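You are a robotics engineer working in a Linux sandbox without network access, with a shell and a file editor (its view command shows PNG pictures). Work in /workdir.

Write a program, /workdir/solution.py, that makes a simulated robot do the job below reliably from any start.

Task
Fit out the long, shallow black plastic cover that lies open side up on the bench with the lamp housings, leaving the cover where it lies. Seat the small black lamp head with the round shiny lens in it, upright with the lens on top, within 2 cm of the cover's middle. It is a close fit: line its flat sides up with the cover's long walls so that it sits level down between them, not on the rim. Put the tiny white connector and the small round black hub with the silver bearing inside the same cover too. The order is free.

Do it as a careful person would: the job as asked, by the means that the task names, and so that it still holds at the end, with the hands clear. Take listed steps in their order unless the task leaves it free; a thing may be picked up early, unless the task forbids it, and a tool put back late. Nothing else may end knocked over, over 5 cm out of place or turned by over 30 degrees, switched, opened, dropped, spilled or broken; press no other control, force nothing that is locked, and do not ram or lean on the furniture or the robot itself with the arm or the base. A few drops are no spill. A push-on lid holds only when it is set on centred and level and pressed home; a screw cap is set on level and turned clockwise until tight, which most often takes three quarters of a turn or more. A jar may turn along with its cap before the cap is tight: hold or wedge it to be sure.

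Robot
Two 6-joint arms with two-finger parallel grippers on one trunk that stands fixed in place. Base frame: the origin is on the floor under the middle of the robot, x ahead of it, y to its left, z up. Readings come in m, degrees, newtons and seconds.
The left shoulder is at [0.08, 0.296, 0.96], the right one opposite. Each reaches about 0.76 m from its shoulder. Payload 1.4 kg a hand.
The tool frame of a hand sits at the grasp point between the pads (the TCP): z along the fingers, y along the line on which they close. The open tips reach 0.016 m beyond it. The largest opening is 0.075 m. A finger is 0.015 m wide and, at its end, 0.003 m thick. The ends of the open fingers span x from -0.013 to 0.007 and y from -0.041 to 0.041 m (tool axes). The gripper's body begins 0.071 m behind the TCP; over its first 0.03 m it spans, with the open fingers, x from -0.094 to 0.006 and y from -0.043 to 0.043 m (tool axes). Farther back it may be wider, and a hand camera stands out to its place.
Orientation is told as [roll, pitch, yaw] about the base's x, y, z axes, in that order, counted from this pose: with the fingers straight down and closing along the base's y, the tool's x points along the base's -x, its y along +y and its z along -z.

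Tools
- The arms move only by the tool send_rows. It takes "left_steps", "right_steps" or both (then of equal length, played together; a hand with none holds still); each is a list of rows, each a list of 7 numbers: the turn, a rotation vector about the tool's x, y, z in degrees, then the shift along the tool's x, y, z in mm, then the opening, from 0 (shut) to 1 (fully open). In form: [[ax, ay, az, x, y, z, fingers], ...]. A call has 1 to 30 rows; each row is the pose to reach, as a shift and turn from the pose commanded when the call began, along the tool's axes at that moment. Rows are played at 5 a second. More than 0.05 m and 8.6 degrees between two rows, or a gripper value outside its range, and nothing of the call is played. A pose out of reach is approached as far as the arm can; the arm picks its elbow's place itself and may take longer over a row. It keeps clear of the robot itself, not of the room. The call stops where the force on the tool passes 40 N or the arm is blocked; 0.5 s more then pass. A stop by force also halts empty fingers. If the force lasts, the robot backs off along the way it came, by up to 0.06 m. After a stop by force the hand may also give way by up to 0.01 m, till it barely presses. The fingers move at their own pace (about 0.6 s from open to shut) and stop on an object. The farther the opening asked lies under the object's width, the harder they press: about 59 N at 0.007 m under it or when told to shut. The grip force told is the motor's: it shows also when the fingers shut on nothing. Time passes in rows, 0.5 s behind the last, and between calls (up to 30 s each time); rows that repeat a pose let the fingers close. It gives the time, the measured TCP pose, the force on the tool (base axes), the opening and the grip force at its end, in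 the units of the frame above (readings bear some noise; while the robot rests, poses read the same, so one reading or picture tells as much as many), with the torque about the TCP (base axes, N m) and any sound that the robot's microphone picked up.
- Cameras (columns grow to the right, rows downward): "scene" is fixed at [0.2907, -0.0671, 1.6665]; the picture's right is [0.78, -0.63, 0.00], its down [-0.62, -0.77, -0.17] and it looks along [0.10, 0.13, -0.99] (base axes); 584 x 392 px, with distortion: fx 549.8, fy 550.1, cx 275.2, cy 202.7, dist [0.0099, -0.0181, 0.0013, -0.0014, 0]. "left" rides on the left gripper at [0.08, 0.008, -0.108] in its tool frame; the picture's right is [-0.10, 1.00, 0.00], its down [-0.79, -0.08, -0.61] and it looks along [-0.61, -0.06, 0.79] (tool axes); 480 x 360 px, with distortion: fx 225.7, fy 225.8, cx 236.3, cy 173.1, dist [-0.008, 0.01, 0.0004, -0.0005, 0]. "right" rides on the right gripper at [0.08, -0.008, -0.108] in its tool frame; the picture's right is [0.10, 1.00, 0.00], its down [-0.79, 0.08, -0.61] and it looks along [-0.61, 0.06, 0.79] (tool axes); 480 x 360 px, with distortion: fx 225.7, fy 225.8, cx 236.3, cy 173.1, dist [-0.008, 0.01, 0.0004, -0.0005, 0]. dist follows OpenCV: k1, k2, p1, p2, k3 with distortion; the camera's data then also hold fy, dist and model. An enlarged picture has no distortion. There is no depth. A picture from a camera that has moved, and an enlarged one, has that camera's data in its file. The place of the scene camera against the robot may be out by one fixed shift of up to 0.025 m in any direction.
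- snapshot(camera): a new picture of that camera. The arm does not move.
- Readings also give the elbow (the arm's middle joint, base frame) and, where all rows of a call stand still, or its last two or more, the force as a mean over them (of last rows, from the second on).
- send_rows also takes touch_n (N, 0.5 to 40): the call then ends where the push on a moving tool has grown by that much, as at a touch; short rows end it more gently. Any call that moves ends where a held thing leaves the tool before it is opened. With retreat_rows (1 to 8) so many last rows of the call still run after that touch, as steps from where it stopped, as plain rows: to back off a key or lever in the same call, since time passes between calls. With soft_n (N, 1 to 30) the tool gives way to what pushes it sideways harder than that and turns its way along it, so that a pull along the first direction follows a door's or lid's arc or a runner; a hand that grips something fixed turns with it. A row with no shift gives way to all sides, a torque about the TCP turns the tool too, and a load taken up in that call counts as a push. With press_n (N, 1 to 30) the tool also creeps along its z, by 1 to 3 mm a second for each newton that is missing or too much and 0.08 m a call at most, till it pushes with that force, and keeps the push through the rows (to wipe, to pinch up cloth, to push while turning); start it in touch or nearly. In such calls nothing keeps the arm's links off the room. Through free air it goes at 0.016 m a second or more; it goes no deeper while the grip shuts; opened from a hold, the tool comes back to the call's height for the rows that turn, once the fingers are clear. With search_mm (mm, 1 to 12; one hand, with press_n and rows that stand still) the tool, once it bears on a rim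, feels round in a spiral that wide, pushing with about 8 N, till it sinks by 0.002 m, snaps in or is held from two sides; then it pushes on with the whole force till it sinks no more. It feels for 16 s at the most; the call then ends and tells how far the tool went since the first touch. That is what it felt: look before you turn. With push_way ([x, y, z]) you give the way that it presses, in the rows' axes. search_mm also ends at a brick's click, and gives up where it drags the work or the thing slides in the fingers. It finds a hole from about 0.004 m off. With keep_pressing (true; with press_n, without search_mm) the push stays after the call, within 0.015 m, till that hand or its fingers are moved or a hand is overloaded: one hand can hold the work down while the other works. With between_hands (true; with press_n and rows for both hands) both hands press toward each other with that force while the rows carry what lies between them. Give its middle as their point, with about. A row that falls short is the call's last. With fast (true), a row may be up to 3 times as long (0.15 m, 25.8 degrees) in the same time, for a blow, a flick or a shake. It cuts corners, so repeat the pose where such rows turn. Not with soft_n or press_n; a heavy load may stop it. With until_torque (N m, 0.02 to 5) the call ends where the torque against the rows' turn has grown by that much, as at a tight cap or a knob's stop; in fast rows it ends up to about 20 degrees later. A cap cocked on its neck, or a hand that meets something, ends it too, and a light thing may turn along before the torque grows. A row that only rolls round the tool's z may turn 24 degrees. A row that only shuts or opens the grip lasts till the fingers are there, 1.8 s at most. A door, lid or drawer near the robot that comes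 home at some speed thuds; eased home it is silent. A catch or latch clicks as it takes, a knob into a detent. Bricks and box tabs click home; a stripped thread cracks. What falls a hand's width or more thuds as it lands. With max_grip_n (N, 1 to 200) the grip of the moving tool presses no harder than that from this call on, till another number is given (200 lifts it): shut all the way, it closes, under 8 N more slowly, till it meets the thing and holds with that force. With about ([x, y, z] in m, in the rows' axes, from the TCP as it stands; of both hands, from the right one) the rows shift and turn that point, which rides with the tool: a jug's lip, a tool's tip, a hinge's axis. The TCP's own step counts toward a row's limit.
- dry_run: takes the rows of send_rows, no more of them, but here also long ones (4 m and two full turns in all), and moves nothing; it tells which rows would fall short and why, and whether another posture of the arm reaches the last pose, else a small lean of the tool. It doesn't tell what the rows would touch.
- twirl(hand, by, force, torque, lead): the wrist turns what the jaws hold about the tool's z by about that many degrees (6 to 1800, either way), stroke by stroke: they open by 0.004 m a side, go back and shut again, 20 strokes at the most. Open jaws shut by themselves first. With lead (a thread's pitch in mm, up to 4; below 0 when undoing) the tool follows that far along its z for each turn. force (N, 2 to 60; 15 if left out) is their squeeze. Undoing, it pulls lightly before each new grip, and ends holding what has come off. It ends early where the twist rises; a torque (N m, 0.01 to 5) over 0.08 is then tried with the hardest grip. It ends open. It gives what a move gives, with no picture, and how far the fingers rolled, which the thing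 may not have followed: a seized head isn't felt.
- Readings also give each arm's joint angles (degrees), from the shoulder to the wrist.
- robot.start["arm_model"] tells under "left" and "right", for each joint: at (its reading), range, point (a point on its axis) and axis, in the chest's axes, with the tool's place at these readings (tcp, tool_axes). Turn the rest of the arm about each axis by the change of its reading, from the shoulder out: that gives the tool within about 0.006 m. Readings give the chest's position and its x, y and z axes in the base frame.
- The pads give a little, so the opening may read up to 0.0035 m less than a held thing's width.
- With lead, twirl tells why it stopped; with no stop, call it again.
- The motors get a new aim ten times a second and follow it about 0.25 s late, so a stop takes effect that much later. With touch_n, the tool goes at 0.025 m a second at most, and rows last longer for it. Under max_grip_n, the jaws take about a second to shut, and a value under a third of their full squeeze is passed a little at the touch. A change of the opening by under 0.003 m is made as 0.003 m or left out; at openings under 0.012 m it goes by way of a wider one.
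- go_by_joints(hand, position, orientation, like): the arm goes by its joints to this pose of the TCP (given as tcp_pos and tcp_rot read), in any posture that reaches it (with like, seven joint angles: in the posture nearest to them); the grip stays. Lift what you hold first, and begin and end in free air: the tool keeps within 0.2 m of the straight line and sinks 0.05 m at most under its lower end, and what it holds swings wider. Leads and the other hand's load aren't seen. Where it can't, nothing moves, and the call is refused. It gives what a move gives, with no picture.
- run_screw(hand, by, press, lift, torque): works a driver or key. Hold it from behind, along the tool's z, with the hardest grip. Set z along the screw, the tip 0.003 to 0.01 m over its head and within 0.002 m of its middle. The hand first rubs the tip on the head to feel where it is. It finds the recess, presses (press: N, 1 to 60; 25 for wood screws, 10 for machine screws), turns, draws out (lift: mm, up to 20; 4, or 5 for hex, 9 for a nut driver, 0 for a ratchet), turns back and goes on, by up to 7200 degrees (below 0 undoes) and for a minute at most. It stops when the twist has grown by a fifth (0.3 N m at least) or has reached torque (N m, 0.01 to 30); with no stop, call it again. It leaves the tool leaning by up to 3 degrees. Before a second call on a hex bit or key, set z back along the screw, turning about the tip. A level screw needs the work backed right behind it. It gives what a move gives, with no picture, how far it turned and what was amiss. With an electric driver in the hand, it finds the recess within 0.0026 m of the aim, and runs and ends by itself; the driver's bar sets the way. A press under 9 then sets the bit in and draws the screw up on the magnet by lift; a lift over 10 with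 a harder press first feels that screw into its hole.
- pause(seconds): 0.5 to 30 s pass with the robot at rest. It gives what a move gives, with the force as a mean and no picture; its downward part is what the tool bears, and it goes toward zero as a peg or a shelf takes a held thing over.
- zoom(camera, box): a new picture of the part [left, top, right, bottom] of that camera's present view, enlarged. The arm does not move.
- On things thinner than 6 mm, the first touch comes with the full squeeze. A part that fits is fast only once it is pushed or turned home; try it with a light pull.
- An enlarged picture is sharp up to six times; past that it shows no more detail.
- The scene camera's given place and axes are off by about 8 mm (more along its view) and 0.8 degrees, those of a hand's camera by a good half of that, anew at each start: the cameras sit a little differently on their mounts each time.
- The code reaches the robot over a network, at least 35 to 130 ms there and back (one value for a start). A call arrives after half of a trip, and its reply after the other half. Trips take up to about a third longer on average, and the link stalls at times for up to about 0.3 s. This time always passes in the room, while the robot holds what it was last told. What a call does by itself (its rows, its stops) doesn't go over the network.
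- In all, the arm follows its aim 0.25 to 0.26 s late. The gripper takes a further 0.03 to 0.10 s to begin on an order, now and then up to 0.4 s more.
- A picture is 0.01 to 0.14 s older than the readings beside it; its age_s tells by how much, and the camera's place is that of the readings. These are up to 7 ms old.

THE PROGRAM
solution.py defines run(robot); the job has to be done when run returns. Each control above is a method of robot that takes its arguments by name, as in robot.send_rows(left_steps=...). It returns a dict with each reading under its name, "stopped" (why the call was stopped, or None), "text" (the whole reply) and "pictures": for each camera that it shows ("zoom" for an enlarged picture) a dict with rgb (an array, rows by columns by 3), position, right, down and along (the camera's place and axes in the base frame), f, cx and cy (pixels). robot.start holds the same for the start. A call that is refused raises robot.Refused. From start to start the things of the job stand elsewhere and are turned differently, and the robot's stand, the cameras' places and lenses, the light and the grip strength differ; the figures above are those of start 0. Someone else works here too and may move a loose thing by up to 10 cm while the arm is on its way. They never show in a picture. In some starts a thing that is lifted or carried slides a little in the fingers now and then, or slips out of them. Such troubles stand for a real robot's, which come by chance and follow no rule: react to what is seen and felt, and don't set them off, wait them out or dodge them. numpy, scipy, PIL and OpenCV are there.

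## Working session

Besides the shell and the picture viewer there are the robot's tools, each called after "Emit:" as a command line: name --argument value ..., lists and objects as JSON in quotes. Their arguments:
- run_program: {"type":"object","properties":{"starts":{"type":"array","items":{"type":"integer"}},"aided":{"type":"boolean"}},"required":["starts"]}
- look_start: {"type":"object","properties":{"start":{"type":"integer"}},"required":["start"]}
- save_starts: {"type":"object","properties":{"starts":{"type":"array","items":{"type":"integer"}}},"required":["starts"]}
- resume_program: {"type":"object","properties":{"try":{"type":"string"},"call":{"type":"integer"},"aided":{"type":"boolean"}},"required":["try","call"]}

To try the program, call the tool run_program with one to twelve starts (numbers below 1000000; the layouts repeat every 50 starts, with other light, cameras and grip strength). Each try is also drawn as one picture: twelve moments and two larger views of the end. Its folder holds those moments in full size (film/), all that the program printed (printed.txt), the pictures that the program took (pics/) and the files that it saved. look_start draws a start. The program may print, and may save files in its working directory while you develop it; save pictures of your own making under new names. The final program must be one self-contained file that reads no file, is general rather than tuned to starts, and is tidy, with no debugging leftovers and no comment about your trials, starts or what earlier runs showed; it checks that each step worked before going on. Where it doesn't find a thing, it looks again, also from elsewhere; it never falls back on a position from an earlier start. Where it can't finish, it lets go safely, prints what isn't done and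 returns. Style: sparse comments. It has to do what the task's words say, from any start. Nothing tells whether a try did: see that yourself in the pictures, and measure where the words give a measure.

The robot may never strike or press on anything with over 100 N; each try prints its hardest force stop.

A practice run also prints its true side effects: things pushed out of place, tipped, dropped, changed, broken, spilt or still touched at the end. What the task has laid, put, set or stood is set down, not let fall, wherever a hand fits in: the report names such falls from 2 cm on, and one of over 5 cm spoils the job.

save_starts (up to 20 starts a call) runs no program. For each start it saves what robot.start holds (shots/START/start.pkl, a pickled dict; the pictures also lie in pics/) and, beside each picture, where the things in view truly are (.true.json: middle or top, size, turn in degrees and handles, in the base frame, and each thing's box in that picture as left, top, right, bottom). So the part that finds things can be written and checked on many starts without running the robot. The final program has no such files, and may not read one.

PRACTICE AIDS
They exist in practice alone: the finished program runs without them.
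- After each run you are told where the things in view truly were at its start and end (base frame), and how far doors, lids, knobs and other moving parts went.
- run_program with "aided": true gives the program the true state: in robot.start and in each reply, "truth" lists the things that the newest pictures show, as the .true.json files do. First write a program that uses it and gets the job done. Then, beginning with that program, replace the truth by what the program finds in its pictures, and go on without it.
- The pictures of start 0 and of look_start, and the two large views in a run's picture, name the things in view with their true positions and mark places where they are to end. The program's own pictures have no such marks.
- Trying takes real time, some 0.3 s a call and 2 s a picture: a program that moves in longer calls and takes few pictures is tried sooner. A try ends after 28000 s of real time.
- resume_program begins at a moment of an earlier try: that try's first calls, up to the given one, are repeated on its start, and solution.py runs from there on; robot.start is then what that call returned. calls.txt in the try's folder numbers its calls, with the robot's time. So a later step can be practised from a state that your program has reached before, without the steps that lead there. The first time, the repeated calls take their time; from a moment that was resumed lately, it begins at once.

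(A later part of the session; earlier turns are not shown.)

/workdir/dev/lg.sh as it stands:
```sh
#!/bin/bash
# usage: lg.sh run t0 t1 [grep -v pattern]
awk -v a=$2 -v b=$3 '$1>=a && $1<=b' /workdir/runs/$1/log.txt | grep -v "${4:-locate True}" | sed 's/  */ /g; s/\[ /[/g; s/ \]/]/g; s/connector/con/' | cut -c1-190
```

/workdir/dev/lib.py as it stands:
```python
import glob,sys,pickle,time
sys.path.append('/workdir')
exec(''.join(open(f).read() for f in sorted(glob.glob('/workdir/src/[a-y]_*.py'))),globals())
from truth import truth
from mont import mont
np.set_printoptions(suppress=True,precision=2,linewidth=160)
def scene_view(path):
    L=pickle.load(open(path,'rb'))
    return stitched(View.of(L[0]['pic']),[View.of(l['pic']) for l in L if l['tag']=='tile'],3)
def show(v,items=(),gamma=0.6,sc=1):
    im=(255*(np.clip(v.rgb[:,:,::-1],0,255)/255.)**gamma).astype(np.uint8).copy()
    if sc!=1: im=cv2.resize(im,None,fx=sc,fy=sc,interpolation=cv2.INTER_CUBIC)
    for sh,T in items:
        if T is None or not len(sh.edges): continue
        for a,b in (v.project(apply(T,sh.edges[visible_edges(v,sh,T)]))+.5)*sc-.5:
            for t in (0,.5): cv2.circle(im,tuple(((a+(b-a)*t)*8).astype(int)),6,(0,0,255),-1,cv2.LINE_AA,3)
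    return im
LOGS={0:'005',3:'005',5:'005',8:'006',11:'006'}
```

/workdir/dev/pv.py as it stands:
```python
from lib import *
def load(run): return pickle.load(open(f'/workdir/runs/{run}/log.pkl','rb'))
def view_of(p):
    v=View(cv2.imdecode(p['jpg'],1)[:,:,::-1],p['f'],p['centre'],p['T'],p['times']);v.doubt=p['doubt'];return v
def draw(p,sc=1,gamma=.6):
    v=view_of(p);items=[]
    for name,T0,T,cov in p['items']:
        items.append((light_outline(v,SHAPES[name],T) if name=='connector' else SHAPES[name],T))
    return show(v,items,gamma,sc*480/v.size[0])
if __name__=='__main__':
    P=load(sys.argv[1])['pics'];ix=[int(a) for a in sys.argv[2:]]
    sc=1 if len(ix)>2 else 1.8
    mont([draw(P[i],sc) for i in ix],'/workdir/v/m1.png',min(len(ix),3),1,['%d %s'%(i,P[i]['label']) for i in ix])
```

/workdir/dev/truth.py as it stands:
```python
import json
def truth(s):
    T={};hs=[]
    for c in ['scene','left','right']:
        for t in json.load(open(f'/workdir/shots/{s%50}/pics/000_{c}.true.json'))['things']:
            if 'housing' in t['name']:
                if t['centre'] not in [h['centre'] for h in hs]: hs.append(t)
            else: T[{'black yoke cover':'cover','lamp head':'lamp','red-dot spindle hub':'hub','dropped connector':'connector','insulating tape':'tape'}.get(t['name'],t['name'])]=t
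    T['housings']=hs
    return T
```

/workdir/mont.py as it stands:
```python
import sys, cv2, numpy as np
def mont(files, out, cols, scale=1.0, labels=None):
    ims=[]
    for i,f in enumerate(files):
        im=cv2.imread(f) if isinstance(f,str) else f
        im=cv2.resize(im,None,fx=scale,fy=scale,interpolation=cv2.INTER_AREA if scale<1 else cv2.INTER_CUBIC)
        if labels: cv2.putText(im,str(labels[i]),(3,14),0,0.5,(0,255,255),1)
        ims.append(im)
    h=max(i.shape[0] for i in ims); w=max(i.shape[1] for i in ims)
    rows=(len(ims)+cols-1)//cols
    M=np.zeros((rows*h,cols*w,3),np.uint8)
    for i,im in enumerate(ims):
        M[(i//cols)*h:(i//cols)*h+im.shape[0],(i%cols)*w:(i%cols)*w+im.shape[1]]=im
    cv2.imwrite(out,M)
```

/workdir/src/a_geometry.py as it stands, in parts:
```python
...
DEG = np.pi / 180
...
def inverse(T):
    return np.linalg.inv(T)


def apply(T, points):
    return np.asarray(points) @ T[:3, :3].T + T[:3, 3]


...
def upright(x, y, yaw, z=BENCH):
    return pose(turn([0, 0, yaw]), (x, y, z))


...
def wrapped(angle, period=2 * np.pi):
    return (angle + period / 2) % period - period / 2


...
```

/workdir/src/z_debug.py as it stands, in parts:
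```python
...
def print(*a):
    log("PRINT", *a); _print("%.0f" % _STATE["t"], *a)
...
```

View /workdir/runs/011_start18/film.png

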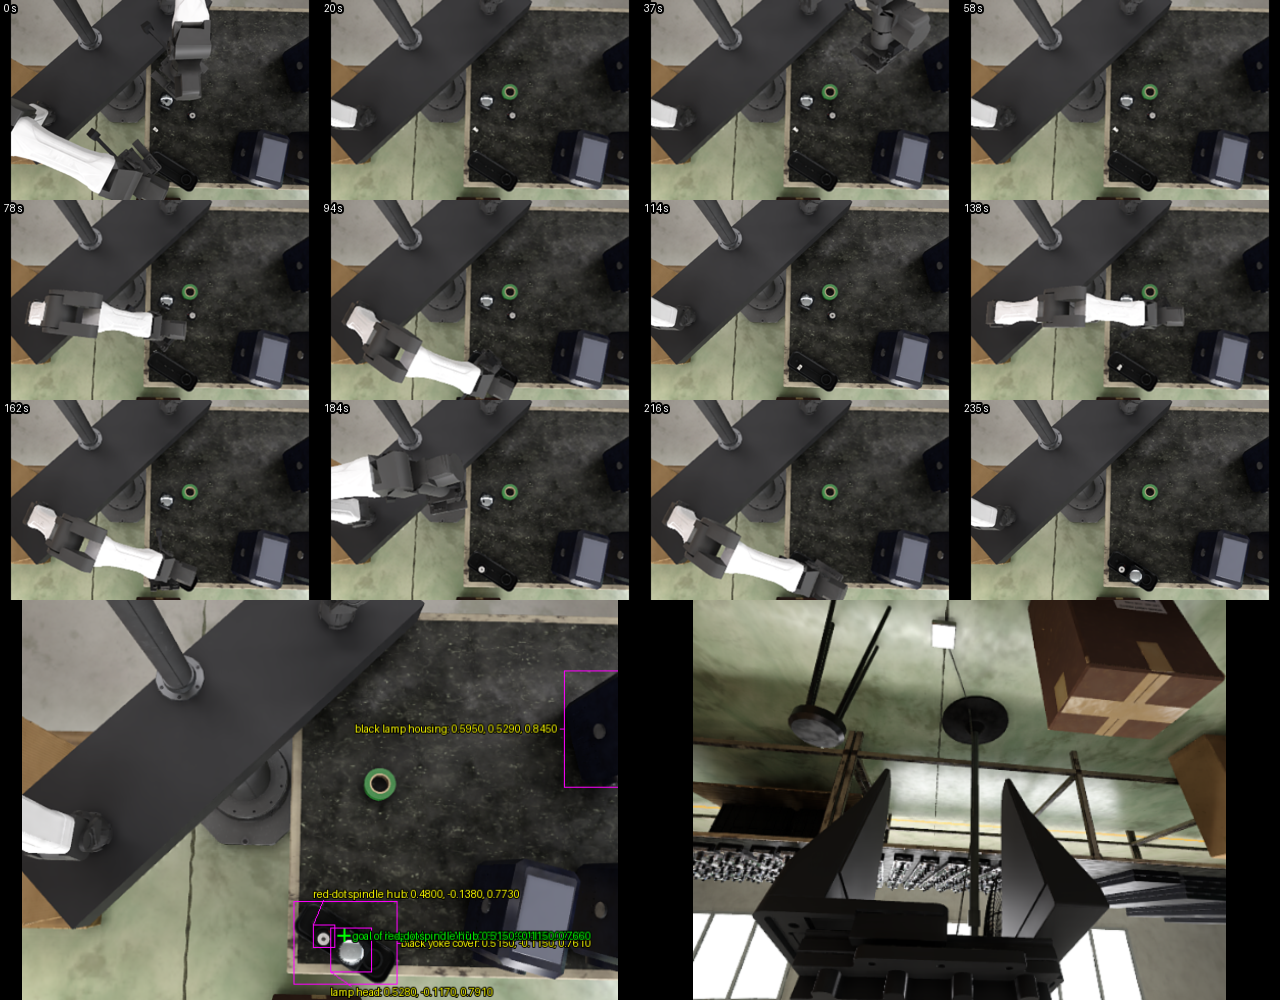

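```bash
cd /workdir; dev/lg.sh 011_start3 56 125 | cut -c1-175
```

```text
 57.7 move #38 r [272.1 -512.1 270.] r[-0. -25. -45.] miss [-0.7 0.1 -0.7] [-0. 0.4 0.] open 75.0 F [-1.8, 2.2, -1.5]
 58.5 PLAN con right cost 1.2 [368.3 -102.3 17.1] r[0. -20. -15.9] cover [-49. -17. 3.] height 0.038 via [0.4 -0.1]
 66.6 move #40 r [312.5 -138.1 270.] r[-0. -25. 32.7] miss [0.8 -0.9 -0.6] [-0.1 0.1 -0.2] open 75.0 F [-2.6, -1.4, -2.1]
 68.4 jaws 0.032 0.0317 0.0
 71.6 move #43 r [345.2 -117.1 117.1] r[0. -20. -15.9] miss [-3. 1.1 0.7] [0.1 0.5 0.3] open 31.7 F [0.1, 0.3, 0.7]
 71.6 fit #1 con 0.57 [370.8 -103.3 -0.7] r[-0. 0. 163.5] moved [-0.3 -0.2 -0.7] | true [366. -102.] yaw 163.0 tilt 11 z [-3. 6.]
 74.6 move #46 r [368.1 -102.5 37.6] r[0. -20. -16.5] miss [1.6 0.9 3.1] [-0.1 -0.1 0.2] open 31.7 F [-4.4, -2.1, 1.7]
 74.6 fit #2 con 0.56 [370.7 -103.5 -0.4] r[-0. -0. 163.3] moved [-0.4 -0.5 -0.4] | true [366. -102.] yaw 163.0 tilt 11 z [-3. 6.]
 77.3 move #49 r [368. -102.6 15.3] r[-0.1 -20.3 -16.] miss [2.7 0.4 3.6] [0.3 -0.5 -0.1] open 31.7 F [-1.5, -0.3, 3.4]
 77.3 fit #3 con 0.59 [371.4 -103.6 -0.9] r[-0. -0.1 163.6] moved [0.3 -0.6 -0.9] | true [366. -102.] yaw 163.0 tilt 11 z [-3. 6.]
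 79.0 move #52 r [368.4 -102.9 12.4] r[0.4 -20.8 -16.3] miss [2.1 1.5 6.5] [0.1 -0.2 0.2] open 31.5 F [0.8, 0.5, 5.8]
 79.0 fit #4 con 0.59 [371.4 -103.6 -1.] r[-0. -0.1 163.5] moved [0.4 -0.6 -1.] | true [366. -102.] yaw 163.0 tilt 11 z [-3. 6.]
 79.0 sink short 2.5
 82.9 jaws 0 0.0 16.1
 82.9 PRINT the con is not in the hand
 84.9 move #56 r [363.6 -105.9 89.2] r[1.4 -21.5 -16.6] miss [2.6 2.8 5.1] [0.6 -0.7 0.1] open 0.0 F [2.8, 2.2, -0.1]
 91.1 move #57 r [272.1 -512.1 270.] r[-0. -25. -45.] miss [-0.8 -2. -1.7] [-0. 0.1 -0.1] open 0.0 F [-2.6, 2.8, -2.9]
 91.9 mosaic #5
 91.9 fit #-1 cover 0.78 [523.2 -105. 0.] r[0. 0. -105.] moved [0. 0. 0.] | true [518. -105.] yaw -105.0 tilt 0 z [0. 22.]
 91.9 fit #-1 lamp 0.69 [357.8 20.2 0.] r[0. 0. 41.5] moved [-0.1 -0. 0.] | true [354. 21.] yaw -138.0 tilt 0 z [0. 56.]
 91.9 fit #-1 hub 0.52 [472.3 166.2 0.] r[0. 0. 0.] moved [-0. 0. 0.] | true [468. 168.] yaw 171.0 tilt 0 z [0. 22.]
 91.9 find con [0.46, 0.46, 0.46, 0.41, 0.39, 0.38, 0.36] [356.4 -96.8 0.] r[0. 0. -12.8] | true [351. -96.] yaw 165.0 tilt 180 z [-3. 3.]
 91.9 survey {'con': False, 'hub': False, 'lamp': False} rise 0.009933127722474344
 91.9 cover [523.2 -105. 0.] r[0. 0. -105.] [-0. 0. 0.] r[0. 0. -0.] | true [518. -105.] yaw -105.0 tilt 0 z [0. 22.]
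 91.9 lamp [357.8 20.2 0.] r[0. 0. 41.5] [-78.4 -192.1 0.] r[0. 0. 146.5] | true [354. 21.] yaw -138.0 tilt 0 z [0. 56.]
 91.9 hub [472.3 166.2 0.] r[0. 0. 0.] [-248.9 -119.1 0.] r[0. 0. 105.] | true [468. 168.] yaw 171.0 tilt 0 z [0. 22.]
 91.9 con [356.4 -96.8 0.] r[0. 0. -12.8] [35.1 -163.2 0.] r[0. 0. 92.2] | true [351. -96.] yaw 165.0 tilt 180 z [-3. 3.]
 91.9 PLAN con right cost 1.7 [353.7 -96.2 17.1] r[0. -20. -12.8] cover [-49. -17. 3.] height 0.038 via [0.4 -0.1]
 102.8 move #69 r [306.5 -129. 270.] r[0. -25. 34.8] miss [3. -0.9 3.4] [0.4 -0.6 -0.2] open 0.0 F [-2.1, -2.4, -1.4]
 104.5 jaws 0.032 0.032 0.1
 107.5 move #72 r [331.1 -111.9 117.1] r[0. -20. -12.8] miss [-2.6 0.1 -0.3] [-0.2 0.2 0.4] open 32.0 F [-0.6, -0.9, 2.2]
 107.5 fit #6 con 0.56 [355.6 -97. -1.4] r[0. 0.1 -13.5] moved [-0.8 -0.2 -1.4] | true [351. -96.] yaw 165.0 tilt 180 z [-3. 3.]
 110.6 move #75 r [353.1 -96.4 37.1] r[-0. -20. -13.5] miss [-0.2 0.5 -1.9] [-0. -0.3 -0.3] open 32.0 F [-2.8, -0.8, 0.8]
 110.6 fit #7 con 0.43 [356.4 -97. -2.2] r[0. 0.1 -12.3] moved [-0.1 -0.2 -2.2] | true [351. -96.] yaw 165.0 tilt 180 z [-3. 3.]
 112.9 move #78 r [353.6 -96.4 13.8] r[-0.2 -20.5 -13.4] miss [-1.8 0.7 5.2] [0.2 0.5 0.3] open 31.9 F [-2.6, -0.1, 6.1]
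 112.9 fit #8 con 0.47 [356.1 -97.3 -1.7] r[0. 0.1 -10.6] moved [-0.3 -0.5 -1.7] | true [351. -96.] yaw 165.0 tilt 180 z [-3. 3.]
 114.6 move #81 r [353.5 -96.8 11.8] r[0.2 -19.9 -13.3] miss [-1. 1.2 7.] [0.3 0.2 0.1] open 31.9 F [-3.1, 1.3, 7.1]
 114.6 fit #9 con 0.46 [356.1 -97.4 -1.5] r[0. 0.1 -10.3] moved [-0.4 -0.5 -1.5] | true [351. -96.] yaw 165.0 tilt 180 z [-3. 3.]
 114.6 sink short 3.0
 118.2 jaws 0 0.0 5.8
 118.2 PRINT the con is not in the hand
 120.2 move #85 r [346.1 -98.5 86.3] r[2.2 -20.4 -14.] miss [1.2 -2.9 1.] [-0.5 -0.4 -0.1] open 0.0 F [2.4, 2.5, -1.2]
```

```bash
cd /workdir/dev; python pv.py 011_start3 2 3 4 7 8 9; cd ..; dev/lg.sh 011_start3 125 260 "locate True\|fit #-1\|cover\|lamp\|hub" | cut -c1-175
```

```text
 126.4 move #86 r [272.1 -512.1 270.] r[-0. -25. -45.] miss [1.4 0.1 0.7] [0.1 0.1 0.2] open 0.0 F [-2.8, 2.5, -1.9]
 127.2 mosaic #10
 127.2 find con [0.39, 0.38, 0.35, 0.33, 0.32, 0.32, 0.29] None | true [53. -336.] yaw -28.0 tilt 180 z [-750. -744.]
 132.2 move #98 l [349.8 377.6 270.] r[-0. -25. 15.] miss [-2.9 -1.4 -2.5] [-0.4 0.3 0.] open 75.0 F [-1.8, -0.3, -1.1]
 132.2 mosaic #11
 132.2 find con [0.14, 0.14, 0.1, 0.08, 0.08, 0.07, 0.0] None | true [53. -336.] yaw -28.0 tilt 180 z [-750. -744.]
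 136.1 move #105 l [355.4 247.9 270.] r[0. -25. -10.] miss [-2.1 0.6 -1.9] [0.2 0.6 -0.2] open 75.0 F [-6.6, 0.9, -5.3]
 136.1 mosaic #12
 136.1 find con [0.4, 0.39, 0.39, 0.39, 0.39, 0.37, 0.37] None | true [53. -336.] yaw -28.0 tilt 180 z [-750. -744.]
 140.0 move #112 l [305.7 127.9 270.] r[0. -25. -35.] miss [-1.5 1.5 0.3] [-0.3 0.5 0.2] open 75.0 F [-1.2, 2.1, -2.0]
 140.0 mosaic #13
 140.0 find con [0.44, 0.43, 0.43, 0.43, 0.42, 0.42, 0.41] [580.5 -115.1 0.] r[0. 0. -177.7] | true [53. -336.] yaw -28.0 tilt 180 z [-750. -744.]
 143.7 move #119 l [232.1 54.3 270.] r[0. -25. -55.] miss [-2.2 -0.9 -1.1] [0.2 0.2 -0.2] open 75.0 F [-0.5, 2.0, -2.5]
 149.4 move #121 l [272.1 512.1 270.] r[0. -25. 45.] miss [-1.1 -0.2 -0.8] [-0.3 0.3 0.5] open 75.0 F [-1.5, -2.0, -3.0]
 152.3 move #123 r [349.8 -377.6 270.] r[0. -25. -15.] miss [-1. -1.3 1.9] [0.2 -0.2 -0.4] open 0.0 F [-3.5, 0.5, -2.6]
 152.3 locate False 14 shift [0. 0. 0.] turn [0. 0. 0.] sd [3.8 3.7 3.7 20.8 22.2 16.3]
 154.7 move #125 r [355.4 -247.9 270.] r[-0. -25. 10.] miss [-1.5 -0.2 -1.9] [0.3 -0. 0.] open 0.0 F [-2.1, 0.0, -0.7]
 157.3 move #127 r [305.7 -127.9 270.] r[-0. -25. 35.] miss [-2.1 3.5 -0.5] [0.2 0. 0.1] open 0.0 F [-2.8, -2.0, -2.7]
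 159.8 move #129 r [232.1 -54.3 270.] r[0. -25. 55.] miss [-3.2 0.3 0.1] [-0.2 0.6 -0.4] open 0.0 F [-1.3, -1.8, -0.6]
 165.4 move #131 r [272.1 -512.1 270.] r[-0. -25. -45.] miss [-0.2 0.6 0.5] [-0.2 -0.1 -0.3] open 0.0 F [-0.9, 1.4, -1.4]
 171.4 move #133 r [342.5 -198.9 270.] r[0. -25. 19.7] miss [0.1 0.1 -3.9] [0.1 0.7 -0.4] open 0.0 F [-3.3, -1.7, -2.4]
 173.2 jaws 0.032 0.032 0.0
 176.7 move #136 r [550.2 -124.5 117.] r[-0. -25. 2.3] miss [2.1 -0. 3.9] [0.3 -0.6 -0.1] open 32.0 F [2.1, -0.7, 0.5]
 176.7 fit #15 con 0.13 [578.4 -117.7 -1.1] r[-0. -0. -179.6] moved [-2.1 -2.6 -1.1] | true [53. -336.] yaw -28.0 tilt 180 z [-750. -744.]
 176.7 fit #16 con 0.23 [582.3 -121.1 0.5] r[-0. -0.1 -137.2] moved [1.8 -6. 0.5] | true [53. -336.] yaw -28.0 tilt 180 z [-750. -744.]
 176.7 PRINT the con is not where it was
 183.3 move #140 r [272.1 -512.1 270.] r[-0. -25. -45.] miss [-0.8 -1. -1.7] [0.3 0.5 -0.1] open 32.0 F [-0.2, 2.4, -1.4]
 184.1 mosaic #17
 184.1 find con [0.38, 0.36, 0.33, 0.32, 0.32, 0.29, 0.29] None | true [53. -336.] yaw -28.0 tilt 180 z [-750. -744.]
 189.1 move #152 l [349.8 377.6 270.] r[-0. -25. 15.] miss [0.2 0.6 0.3] [-0.3 -0.2 -0.] open 75.0 F [-3.2, -0.6, -2.1]
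 189.1 mosaic #18
 189.1 find con [0.37, 0.37, 0.35, 0.35, 0.35, 0.32, 0.32] None | true [53. -336.] yaw -28.0 tilt 180 z [-750. -744.]
 193.2 move #159 l [355.4 247.9 270.] r[0. -25. -10.] miss [-0.4 -2.2 0.5] [-0.2 -0.1 -0.1] open 75.0 F [-1.9, 0.9, -1.9]
 193.2 mosaic #19
 193.2 find con [0.38, 0.37, 0.36, 0.34, 0.33, 0.33, 0.33] None | true [53. -336.] yaw -28.0 tilt 180 z [-750. -744.]
 197.3 move #166 l [305.7 127.9 270.] r[0. -25. -35.] miss [-0.7 -1.4 0.9] [0.2 -0.1 0.1] open 75.0 F [-1.8, 2.2, -2.9]
 197.3 mosaic #20
 197.3 find con [0.45, 0.44, 0.44, 0.43, 0.43, 0.43, 0.42] [480.5 -216.3 0.] r[0. 0. 39.1] | true [53. -336.] yaw -28.0 tilt 180 z [-750. -744.]
 200.9 move #173 l [232.1 54.3 270.] r[0. -25. -55.] miss [0.9 0.9 1.1] [-0.2 -0.2 -0.3] open 75.0 F [0.8, 0.9, 0.7]
 206.5 move #175 l [272.1 512.1 270.] r[0. -25. 45.] miss [-0.8 -1.7 2.1] [-0.1 0.2 0.5] open 75.0 F [0.5, 0.6, 1.2]
 209.5 move #177 r [349.8 -377.6 270.] r[0. -25. -15.] miss [-0.3 0.4 -1.] [-0. -0.2 -0.] open 32.0 F [-3.2, 0.3, -2.8]
 209.5 locate False 21 shift [0. 0. 0.] turn [0. 0. 0.] sd [4.3 4.3 4.3 23.1 24.6 18.1]
 211.8 move #179 r [355.4 -247.9 270.] r[-0. -25. 10.] miss [-1.5 -1.8 -0.7] [0.3 -0.1 -0.3] open 32.0 F [-3.8, -1.6, -2.8]
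 214.6 move #181 r [305.7 -127.9 270.] r[-0. -25. 35.] miss [-3.1 0.4 2.5] [0.4 -0.1 -0.] open 32.0 F [-1.5, -2.1, -2.0]
 217.1 move #183 r [232.1 -54.3 270.] r[0. -25. 55.] miss [-0.1 0.9 -1.8] [-0.2 0.2 -0.3] open 32.0 F [-0.3, -2.9, -2.1]
 222.7 move #185 r [272.1 -512.1 270.] r[-0. -25. -45.] miss [-1.9 -1.8 -2.3] [0.1 0.1 0.] open 32.0 F [0.3, 2.6, -0.7]
 228.7 move #187 r [354.6 -243.3 270.] r[0. -25. 10.9] miss [1.6 2. 0.4] [0.2 -0.1 -0.4] open 32.0 F [-2.8, -1.2, -2.2]
 230.2 jaws 0.032 0.032 0.0
 232.9 move #190 r [449. -225.2 116.9] r[-0. -30. 39.1] miss [-0.2 0.1 0.9] [-0.2 -0.3 0.1] open 32.0 F [-5.5, -0.1, 0.3]
 232.9 fit #22 con 0.22 [476.3 -215.6 -2.5] r[0.2 0.1 37.5] moved [-4.2 0.7 -2.5] | true [53. -336.] yaw -28.0 tilt 180 z [-750. -744.]
 232.9 fit #23 con 0.23 [476. -215.5 -2.4] r[0. 0. 36.8] moved [-4.5 0.9 -2.4] | true [53. -336.] yaw -28.0 tilt 180 z [-750. -744.]
 232.9 PRINT the con is not where it was
 238.4 move #194 r [272.1 -512.1 270.] r[-0. -25. -45.] miss [2.1 -4.1 -2.2] [-0.1 -0. 0.4] open 32.0 F [-2.1, 2.5, -1.8]
 239.2 mosaic #24
 239.2 find con [0.39, 0.37, 0.36, 0.33, 0.32, 0.32, 0.29] None | true [53. -336.] yaw -28.0 tilt 180 z [-750. -744.]
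 244.2 move #206 l [349.8 377.6 270.] r[-0. -25. 15.] miss [-2.8 -2.7 -1.5] [-0.5 0.2 0.2] open 75.0 F [-2.5, -0.7, -2.5]
 244.2 mosaic #25
 244.2 find con [0.13, 0.13, 0.1, 0.08, 0.07, 0.07, 0.0] None | true [53. -336.] yaw -28.0 tilt 180 z [-750. -744.]
 248.1 move #213 l [355.4 247.9 270.] r[0. -25. -10.] miss [-3.2 0.3 -1.3] [0.2 0.3 -0.2] open 75.0 F [-2.3, 1.5, -2.8]
 248.1 mosaic #26
 248.1 find con [0.42, 0.42, 0.4, 0.38, 0.38, 0.38, 0.37] [781.7 -25.6 0.] r[0. 0. 145.4] | true [53. -336.] yaw -28.0 tilt 180 z [-750. -744.]
 252.4 move #220 l [305.7 127.9 270.] r[0. -25. -35.] miss [-0.7 -1.2 -1.9] [-0.1 0.6 0.5] open 75.0 F [-5.3, 3.8, -4.2]
 254.7 move #222 l [232.1 54.3 270.] r[0. -25. -55.] miss [2.2 -0.6 0.4] [-0.1 0.3 0.2] open 75.0 F [-3.9, 5.2, -3.2]
```

View /workdir/v/m1.png

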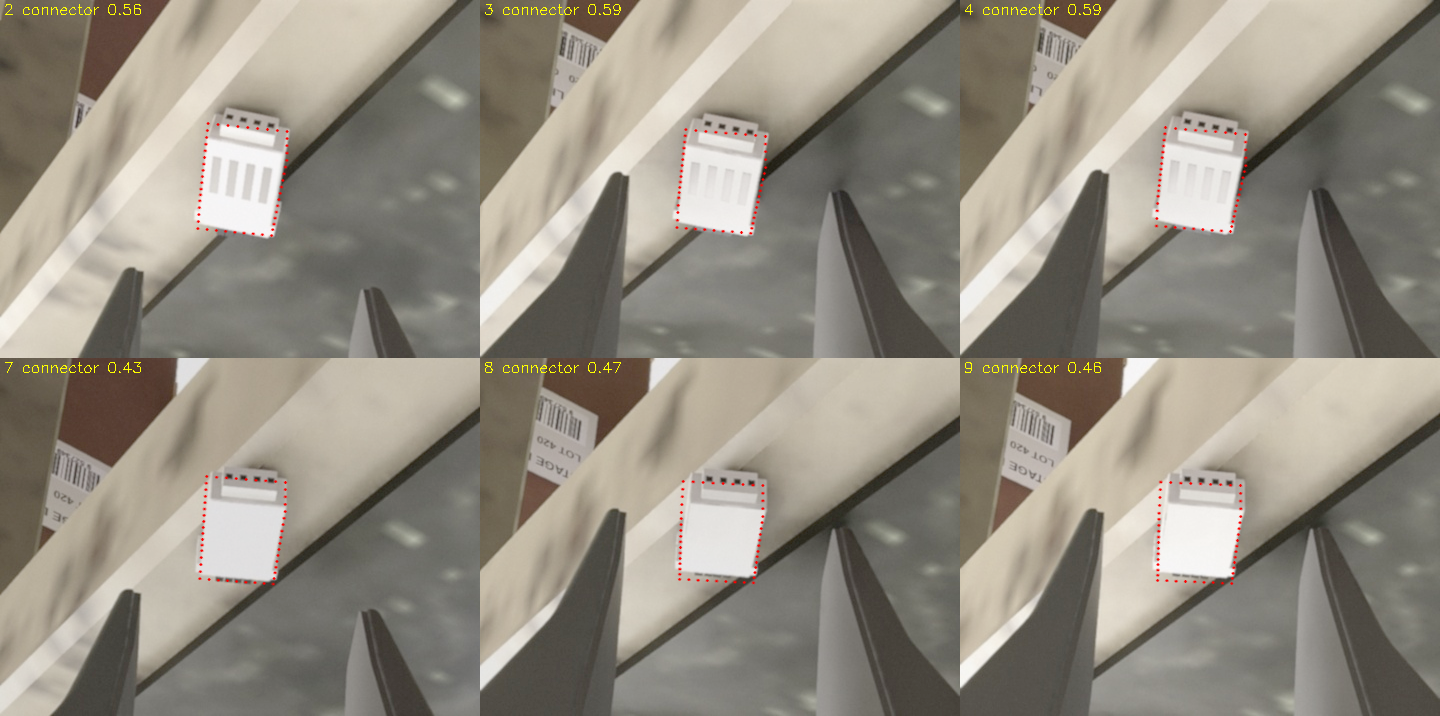

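```bash
cd /workdir/dev; cat > t6.py <<'E'
from lib import *
for s in range(40):
    TR=truth(s)
    # bench frame from the tape (fixed on the bench) and the housing's yaw
    t=TR.get('tape');h=TR['housings']
    o=''
    for n in('cover','lamp','hub','connector'):
        c=TR[n]
        if c['tilt'] or abs(c['foot_top_z'][0]-.75)>.0005: o+=' %s tilt %s z %s'%(n,c['tilt'],c['foot_top_z'])
    B=upright(*t['centre'][:2],(t['yaw']-45+31)*DEG)
    print(s,t['yaw'],'con in bench',apply(inverse(B),TR['connector']['centre'])[:2]*1000,round(wrapped((TR['connector']['yaw']-t['yaw']+14)*DEG,np.pi)/DEG),o)
E
python t6.py; cd ..; grep -h "sink short\|jaws 0 \|LETGO\|PLAN" runs/011_start{8,18,1}/log.txt | sed 's/  */ /g; s/\[ /[/g; s/ \]/]/g; s/connector/con/' | cut -c1-190
```

```text
0 45.0 con in bench [-130.74  -89.44] 87 
1 45.0 con in bench [ -65.88 -311.57] -85 
2 45.0 con in bench [-73.62 -81.76] -55 
3 45.0 con in bench [-112.47 -224.08] -48  connector tilt 11 z [0.747, 0.756]
4 45.0 con in bench [ -33.57 -207.32] -66 
5 45.0 con in bench [-130.93 -114.99] -87 
6 45.0 con in bench [ -33.86 -112.65] -30 
7 45.0 con in bench [ -84.03 -268.  ] 84 
8 45.0 con in bench [ -55.52 -195.3 ] -44 
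9 45.0 con in bench [-58.7  -68.56] 37 
10 45.0 con in bench [-119.99 -182.23] 18  connector tilt 14 z [0.747, 0.757]
11 45.0 con in bench [-122.58 -204.01] -5  connector tilt 0 z [0.747, 0.753]
12 45.0 con in bench [-35.04 -87.44] 50 
13 45.0 con in bench [  51.34 -176.68] 17 
14 45.0 con in bench [ -88.63 -211.57] -62 
15 45.0 con in bench [ -45.74 -190.68] -42 
16 45.0 con in bench [-115.21 -213.1 ] -19  connector tilt 11 z [0.747, 0.757]
17 45.0 con in bench [ -90.17 -208.31] -57 
18 45.0 con in bench [ -94.09 -177.96] -26 
19 45.0 con in bench [ -82.16 -295.95] 82 
20 45.0 con in bench [  63.66 -220.24] 47 
21 45.0 con in bench [ -76.   -314.82] 31 
22 45.0 con in bench [  25.96 -168.43] 8 
23 45.0 con in bench [ -51.07 -207.31] -61 
24 0.0 con in bench [-58.5  -75.39] 10 
25 45.0 con in bench [ -38.7  -175.08] 62 
26 45.0 con in bench [ -93.05 -147.09] 17 
27 45.0 con in bench [ -13.67 -193.61] -47 
28 45.0 con in bench [ -69.41 -200.95] 6 
29 45.0 con in bench [ -29.27 -174.91] 70 
30 45.0 con in bench [-105.75 -172.12] -68 
31 45.0 con in bench [ -78.81 -148.64] -40 
32 45.0 con in bench [ -51.59 -225.66] 17 
33 45.0 con in bench [-77.05 -68.04] 35 
34 45.0 con in bench [ -90.47 -142.8 ] 66 
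35 45.0 con in bench [ -68.9  -205.93] -89 
36 45.0 con in bench [-86.3  -54.31] 89 
37 45.0 con in bench [-133.46  -60.97] 65 
38 45.0 con in bench [   1.13 -118.51] -11 
39 45.0 con in bench [-123.93 -169.36] -36  connector tilt 13 z [0.747, 0.757]
 58.1 PLAN con right cost 2.4 [399.4 -41.6 17.] r[0. -15. -13.1] cover [-49. -17. 3.] height 0.038 via [0.4 -0.1]
 75.7 sink short 0.0
 79.2 jaws 0 0.0106 21.5
 96.3 sink short 1.3
 99.2 LETGO con [-49.6 -18. 4.3] r[-0.1 0.3 73.7] | true [489. -118.] yaw 99.0 tilt 0 z [4. 10.] rel [-48.7 -17. 7.]
 109.0 PLAN hub right cost 1.0 [440.7 107.5 28.9] r[0. -30. 16.7] cover [-44. 9. 13.] height 0.038 via [0.5 0.]
 134.5 jaws 0 0.0294 27.2
 153.1 sink short -0.4
 155.4 LETGO hub [-43.9 9.1 12.6] r[0.6 -0.3 45.3] | true [482. -87.] yaw 101.0 tilt 18 z [3. 38.] rel [-42.2 13.3 20.]
 164.8 PLAN lamp right cost 1.4 [371.7 42.8 42.9] r[-0. -30. 35.7] cover [10.3 0. 13.] height 0.038 via [0.5 0.]
 185.0 jaws 0 0.0558 32.3
 206.6 sink short -0.3
 209.0 LETGO lamp [11.7 2.8 12.7] r[1.3 0.1 -0.2] | true [534. -72.] yaw -156.0 tilt 7 z [10. 72.] rel [11.4 5.9 41.]
 218.3 PLAN hub right cost 2.4 [474.3 -78. 43.5] r[-2.8 -42.1 14.3] cover [-44. -9. 13.] height 0.038 via [0.4 -0.1]
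 256.6 PLAN hub right cost 2.3 [473.7 -77.5 44.7] r[-6.4 -44.1 16.5] cover [-44. -9. 13.] height 0.038 via [0.4 -0.1]
 279.5 jaws 0 0.0257 31.0
 294.3 sink short 2.2
 297.1 LETGO hub [-43.6 -9.1 15.2] r[0.4 -0.3 43.] | true [489. -111.] yaw 101.0 tilt 7 z [9. 37.] rel [-46. -12.4 23.]
 306.0 PLAN lamp right cost 0.6 [528.2 -63.1 53.1] r[-9.6 -25.2 28.5] cover [6.4 0. 13.] height 0.038 via [0.5 -0.1]
 327.7 jaws 0 0.0558 32.2
 339.9 sink short -1.2
 342.4 LETGO lamp [4.9 4.1 11.8] r[1.1 0.5 0.2] | true [528. -74.] yaw -156.0 tilt 7 z [9. 72.] rel [4.7 5.6 41.]
 351.6 PLAN lamp right cost 0.6 [523. -66.9 55.7] r[-6.7 -26.4 26.2] cover [6.2 -0. 13.] height 0.038 via [0.5 -0.1]
 371.4 jaws 0 0.0558 36.2
 383.1 sink short -0.8
 385.4 LETGO lamp [5.5 -2.4 12.2] r[-0.8 0.1 0.1] | true [532. -85.] yaw -156.0 tilt 7 z [9. 72.] rel [3.9 -6.1 41.]
 394.6 PLAN lamp right cost 0.5 [528.9 -81.9 55.] r[6.5 -26.4 21.9] cover [5.9 -0. 13.] height 0.038 via [0.5 -0.1]
 412.9 jaws 0 0.0554 32.3
 423.1 sink short 0.6
 426.5 LETGO lamp [6.1 4.7 13.6] r[0.3 0.5 0.9] | true [530. -73.] yaw -156.0 tilt 7 z [9. 72.] rel [6.9 5.7 41.]
 59.3 PLAN con right cost 2.7 [367.1 -59.5 17.] r[0. -15. 4.5] cover [-49. -17. 3.] height 0.038 via [0.4 -0.1]
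 78.0 sink short 0.4
 81.6 jaws 0 0.0106 24.3
 100.9 sink short 1.6
 103.6 LETGO con [-47.6 -16.2 4.6] r[-0.6 -0.5 80.1] | true [473. -142.] yaw 95.0 tilt 0 z [4. 10.] rel [-47.3 -16. 7.]
 113.6 PLAN hub right cost 1.0 [426.7 73.7 29.] r[0. -25. 75.8] cover [-44. -9. 13.] height 0.038 via [0.5 -0.]
 138.0 jaws 0 0.0293 27.6
 159.8 sink short 2.1
 162.4 LETGO hub [-42.8 -8. 15.1] r[-0.1 -0.1 -130.3] | true [480. -138.] yaw -178.0 tilt 7 z [9. 36.] rel [-39.5 -13.8 23.]
 172.2 PLAN lamp right cost 1.5 [314.6 43.1 43.] r[-0. -25. 22.3] cover [10.1 -0. 13.] height 0.038 via [0.5 -0.]
 194.2 jaws 0 0.0556 34.2
 221.8 sink short 0.2
 224.4 LETGO lamp [9.8 -3.6 13.2] r[-0.7 0.4 0.3] | true [528. -117.] yaw -166.0 tilt 3 z [11. 70.] rel [12.1 -5.1 41.]
 59.0 PLAN con right cost 2.4 [466.3 -171.5 17.] r[0. -15. -55.2] cover [-49. 17. 3.] height 0.038 via [0.5 -0.1]
 78.9 sink short 1.5
 82.6 jaws 0 0.0105 22.6
 97.5 sink short 14.6
 108.8 sink short 17.6
 123.6 sink short 20.1
 136.6 sink short 12.0
 138.7 LETGO con [-135.9 -25.9 12.2] r[-0.4 0.1 104.] | true [450. -151.] yaw -50.0 tilt 0 z [0. 6.]
 148.5 PLAN con right cost 3.1 [464.5 -168.1 17.6] r[-0. -20. -51.9] cover [-49. 17. 3.] height 0.038 via [0.5 -0.1]
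 170.9 sink short 1.1
 174.6 jaws 0 0.0105 29.7
 192.6 sink short 10.0
 195.0 LETGO con [-49.4 15. 13.] r[0.1 0.7 106.2] | true [517. -82.] yaw -52.0 tilt 0 z [4. 10.] rel [-48.4 16.3 7.]
 205.0 PLAN hub left cost 1.5 [513.3 183. 28.1] r[-0. -40. -29.7] cover [-44. 9. 13.] height 0.038 via [0.5 0.]
 227.7 PLAN hub left cost 1.5 [473.3 164.2 28.1] r[0. -40. -64.] cover [-44. 9. 13.] height 0.038 via [0.5 0.]
 248.7 jaws 0 0.029 26.6
 268.0 sink short 0.7
 270.6 LETGO hub [-44.3 8.6 13.7] r[0.3 -0.2 -13.2] | true [524. -85.] yaw -43.0 tilt 7 z [9. 37.] rel [-43. 10.9 23.]
 281.6 PLAN lamp right cost 1.6 [386.1 -30.6 42.5] r[0. -35. 42.1] cover [9.4 0. 13.] height 0.038 via [0.6 -0.]
 301.0 jaws 0 0.0555 34.3
 323.6 sink short 0.7
 326.0 LETGO lamp [9.2 -3.2 13.7] r[-0.6 -0.2 -0.1] | true [579. -80.] yaw -68.0 tilt 3 z [11. 70.] rel [9.8 -5. 41.]
```

```bash
cd /workdir; f() { dev/lg.sh $1 $2 $3 "locate True" | awk '/fit .* cover/{next} {print}' | sed 's/moved \[[^]]*\]//; s/fit #[0-9]* lamp \([0-9.]*\) .*| true/lamp \1 true/' | uniq -f 3 | cut -c1-150; echo; }; f 011_start8 199 212; f 011_start8 416 429; f 011_start18 214 227;
```

```text
 199.5 trim [1. 1.3 -2.7]
 199.5 lamp 0.70 true [537. -78.] yaw -157.0 tilt 0 z [36. 92.] rel [11.7 -0.8 64.]
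 199.5 grip [16.5 -0. 39.6] in cover [9.7 -2. 36.] r[-0.3 0.1 -0.3]
 201.1 trim [-0.3 2. -4.]
 201.1 lamp 0.71 true [537. -77.] yaw -156.0 tilt 1 z [36. 93.] rel [12.1 0.1 64.]
 201.1 grip [16.5 -0. 39.6] in cover [10.4 -0.8 36.3] r[0.3 -0.1 -0.2]
 203.3 move #194 r [531.7 -72.3 59.6] r[0.4 -30.1 24.6] miss [-1. 0.2 -0.3] [-0.1 0.2 0.1] open 55.8 F [-0.4, -1.0, 0.3]
 203.3 lamp 0.70 true [537. -77.] yaw -156.0 tilt 1 z [17. 74.] rel [12.1 0.1 45.]
 203.3 grip [16.5 -0. 39.6] in cover [10.3 0.5 16.1] r[0.5 0.2 0.3]
 205.0 trim [-1.9 4.1 -3.1]
 205.0 lamp 0.70 true [536. -74.] yaw -156.0 tilt 2 z [15. 73.] rel [12.4 3.2 44.]
 205.0 grip [16.5 -0. 39.6] in cover [11. 3.7 15.1] r[1.3 0.1 0.7]
 206.6 move #200 r [529.5 -68.2 54.1] r[1.5 -29.9 24.6] miss [0.1 -1.5 0.7] [-0.1 0.1 0.1] open 55.8 F [-1.4, -0.5, 1.5]
 206.6 lamp 0.66 true [535. -75.] yaw -156.0 tilt 2 z [12. 70.] rel [11.1 2.7 41.]
 206.6 grip [16.5 -0. 39.6] in cover [11.7 2.8 12.7] r[1.3 0.1 -0.2]
 206.6 sink short -0.3
 209.0 jaws 0.068 0.0677 0.0
 209.0 LETGO lamp [11.7 2.8 12.7] r[1.3 0.1 -0.2] | true [534. -72.] yaw -156.0 tilt 7 z [10. 72.] rel [11.4 5.9 41.]
 211.0 move #204 r [520.8 -75.3 125.7] r[1.4 -30.3 24.4] miss [4.8 1.7 7.] [0.5 -1.3 -0.1] open 67.7 F [9.0, 3.1, -0.1]
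 211.0 lamp 0.76 true [534. -72.] yaw -156.0 tilt 7 z [10. 72.] rel [11.4 5.9 41.]

 416.1 move #457 r [528.1 -78.1 81.4] r[3.2 -25.7 23.1] miss [-3.4 1.1 -2.6] [0.2 0.5 0.1] open 55.4 F [5.0, 2.4, -1.0]
 416.1 lamp 0.70 true [529. -81.] yaw -156.0 tilt 3 z [35. 94.] rel [3.1 -0.3 64.]
 416.1 grip [14.3 -0. 41.3] in cover [2.6 1.1 35.8] r[3.4 -0.4 0.2]
 417.6 move #460 r [527.4 -74.2 81.5] r[0. -25. 24.2] miss [-0.6 -0.4 -1.5] [-0.2 0.2 0.2] open 55.4 F [-5.7, -4.1, -2.7]
 417.6 lamp 0.70 true [531. -79.] yaw -156.0 tilt 1 z [37. 94.] rel [5.8 0.7 65.]
 417.6 grip [14.3 -0. 41.3] in cover [4.9 -0.1 36.7] r[-0. 0.2 0.2]
 417.6 lamp 0.70 true [531. -79.] yaw -156.0 tilt 1 z [37. 94.] rel [5.8 0.7 65.]
 417.6 grip [14.3 -0. 41.3] in cover [5.9 0.2 36.9] r[0. 0.1 0.2]
 420.2 move #465 r [527. -74.4 60.5] r[0. -24.9 24.5] miss [-0.2 0.6 -0.8] [-0.2 0.4 0.1] open 55.4 F [0.2, -0.2, 0.3]
 420.2 lamp 0.71 true [531. -79.] yaw -156.0 tilt 2 z [16. 74.] rel [5.8 0.7 45.]
 420.2 grip [14.3 -0. 41.3] in cover [5.4 1. 17.2] r[-0.1 0.4 0.4]
 421.6 trim [-1.1 3.9 -4.2]
 421.6 lamp 0.70 true [529. -77.] yaw -155.0 tilt 2 z [14. 73.] rel [4.8 3.3 43.]
 421.6 grip [14.3 -0. 41.3] in cover [3.9 4. 14.9] r[0.5 0.7 0.8]
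 423.1 move #471 r [525.4 -69.1 55.] r[0.5 -24.3 24.7] miss [0.7 -1.1 1.7] [-0.2 -0.3 0.1] open 55.4 F [-4.1, -3.5, 0.4]
 423.1 lamp 0.70 true [531. -75.] yaw -155.0 tilt 2 z [13. 71.] rel [7.4 4.4 42.]
 423.1 grip [14.3 -0. 41.3] in cover [6.1 4.7 13.6] r[0.3 0.5 0.9]
 423.1 sink short 0.6
 426.5 jaws 0.068 0.0677 0.0
 426.5 LETGO lamp [6.1 4.7 13.6] r[0.3 0.5 0.9] | true [530. -73.] yaw -156.0 tilt 7 z [9. 72.] rel [6.9 5.7 41.]
 428.4 move #475 r [515.6 -76.6 127.3] r[0.3 -24.5 24.7] miss [3. 3. 6.3] [0.6 -1.1 0.] open 67.7 F [5.3, 2.9, 0.2]
 428.4 lamp 0.76 true [530. -73.] yaw -156.0 tilt 7 z [9. 72.] rel [6.9 5.7 41.]

 215.6 trim [1.1 -2.5 -5.5]
 215.6 lamp 0.64 true [527. -116.] yaw -165.0 tilt 1 z [36. 93.] rel [11.4 -3.9 64.]
 215.6 grip [14.2 -0.6 41.9] in cover [10.7 -0.7 37.1] r[-0.3 0.3 0.]
 218.1 move #204 r [529.5 -121.1 61.] r[-0.3 -24.7 14.8] miss [-0.4 1.2 1.5] [-0.1 -0. 0.2] open 55.6 F [0.6, -0.7, 1.3]
 218.1 lamp 0.67 true [527. -116.] yaw -166.0 tilt 1 z [18. 75.] rel [11.4 -3.9 46.]
 218.1 grip [14.2 -0.6 41.9] in cover [9.5 -3.9 18.6] r[-0.7 0.4 0.1]
 220.0 trim [0.8 -1. -5.6]
 220.0 lamp 0.66 true [527. -116.] yaw -166.0 tilt 1 z [18. 75.] rel [11.4 -3.9 46.]
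 220.0 grip [14.2 -0.6 41.9] in cover [9.5 -4.1 18.6] r[-0.7 0.4 0.]
 221.8 move #210 r [531.3 -124.8 55.5] r[-0.7 -24.6 14.7] miss [-0.4 0.8 2.2] [-0. 0. 0.1] open 55.6 F [-1.5, -0.9, 1.5]
 221.8 lamp 0.65 true [527. -116.] yaw -165.0 tilt 1 z [13. 70.] rel [11.4 -3.9 41.]
 221.8 grip [14.2 -0.6 41.9] in cover [9.8 -3.6 13.2] r[-0.7 0.4 0.3]
 221.8 sink short 0.2
 224.4 jaws 0.068 0.0676 0.0
 224.4 LETGO lamp [9.8 -3.6 13.2] r[-0.7 0.4 0.3] | true [528. -117.] yaw -166.0 tilt 3 z [11. 70.] rel [12.1 -5.1 41.]
 226.4 move #214 r [519.1 -127. 127.2] r[-0.8 -24.7 15.] miss [4.7 1.7 4.2] [0.4 -1.1 0.] open 67.6 F [5.2, 1.8, -0.3]
 226.4 lamp 0.80 true [528. -117.] yaw -166.0 tilt 3 z [11. 70.] rel [12.1 -5.1 41.]
```

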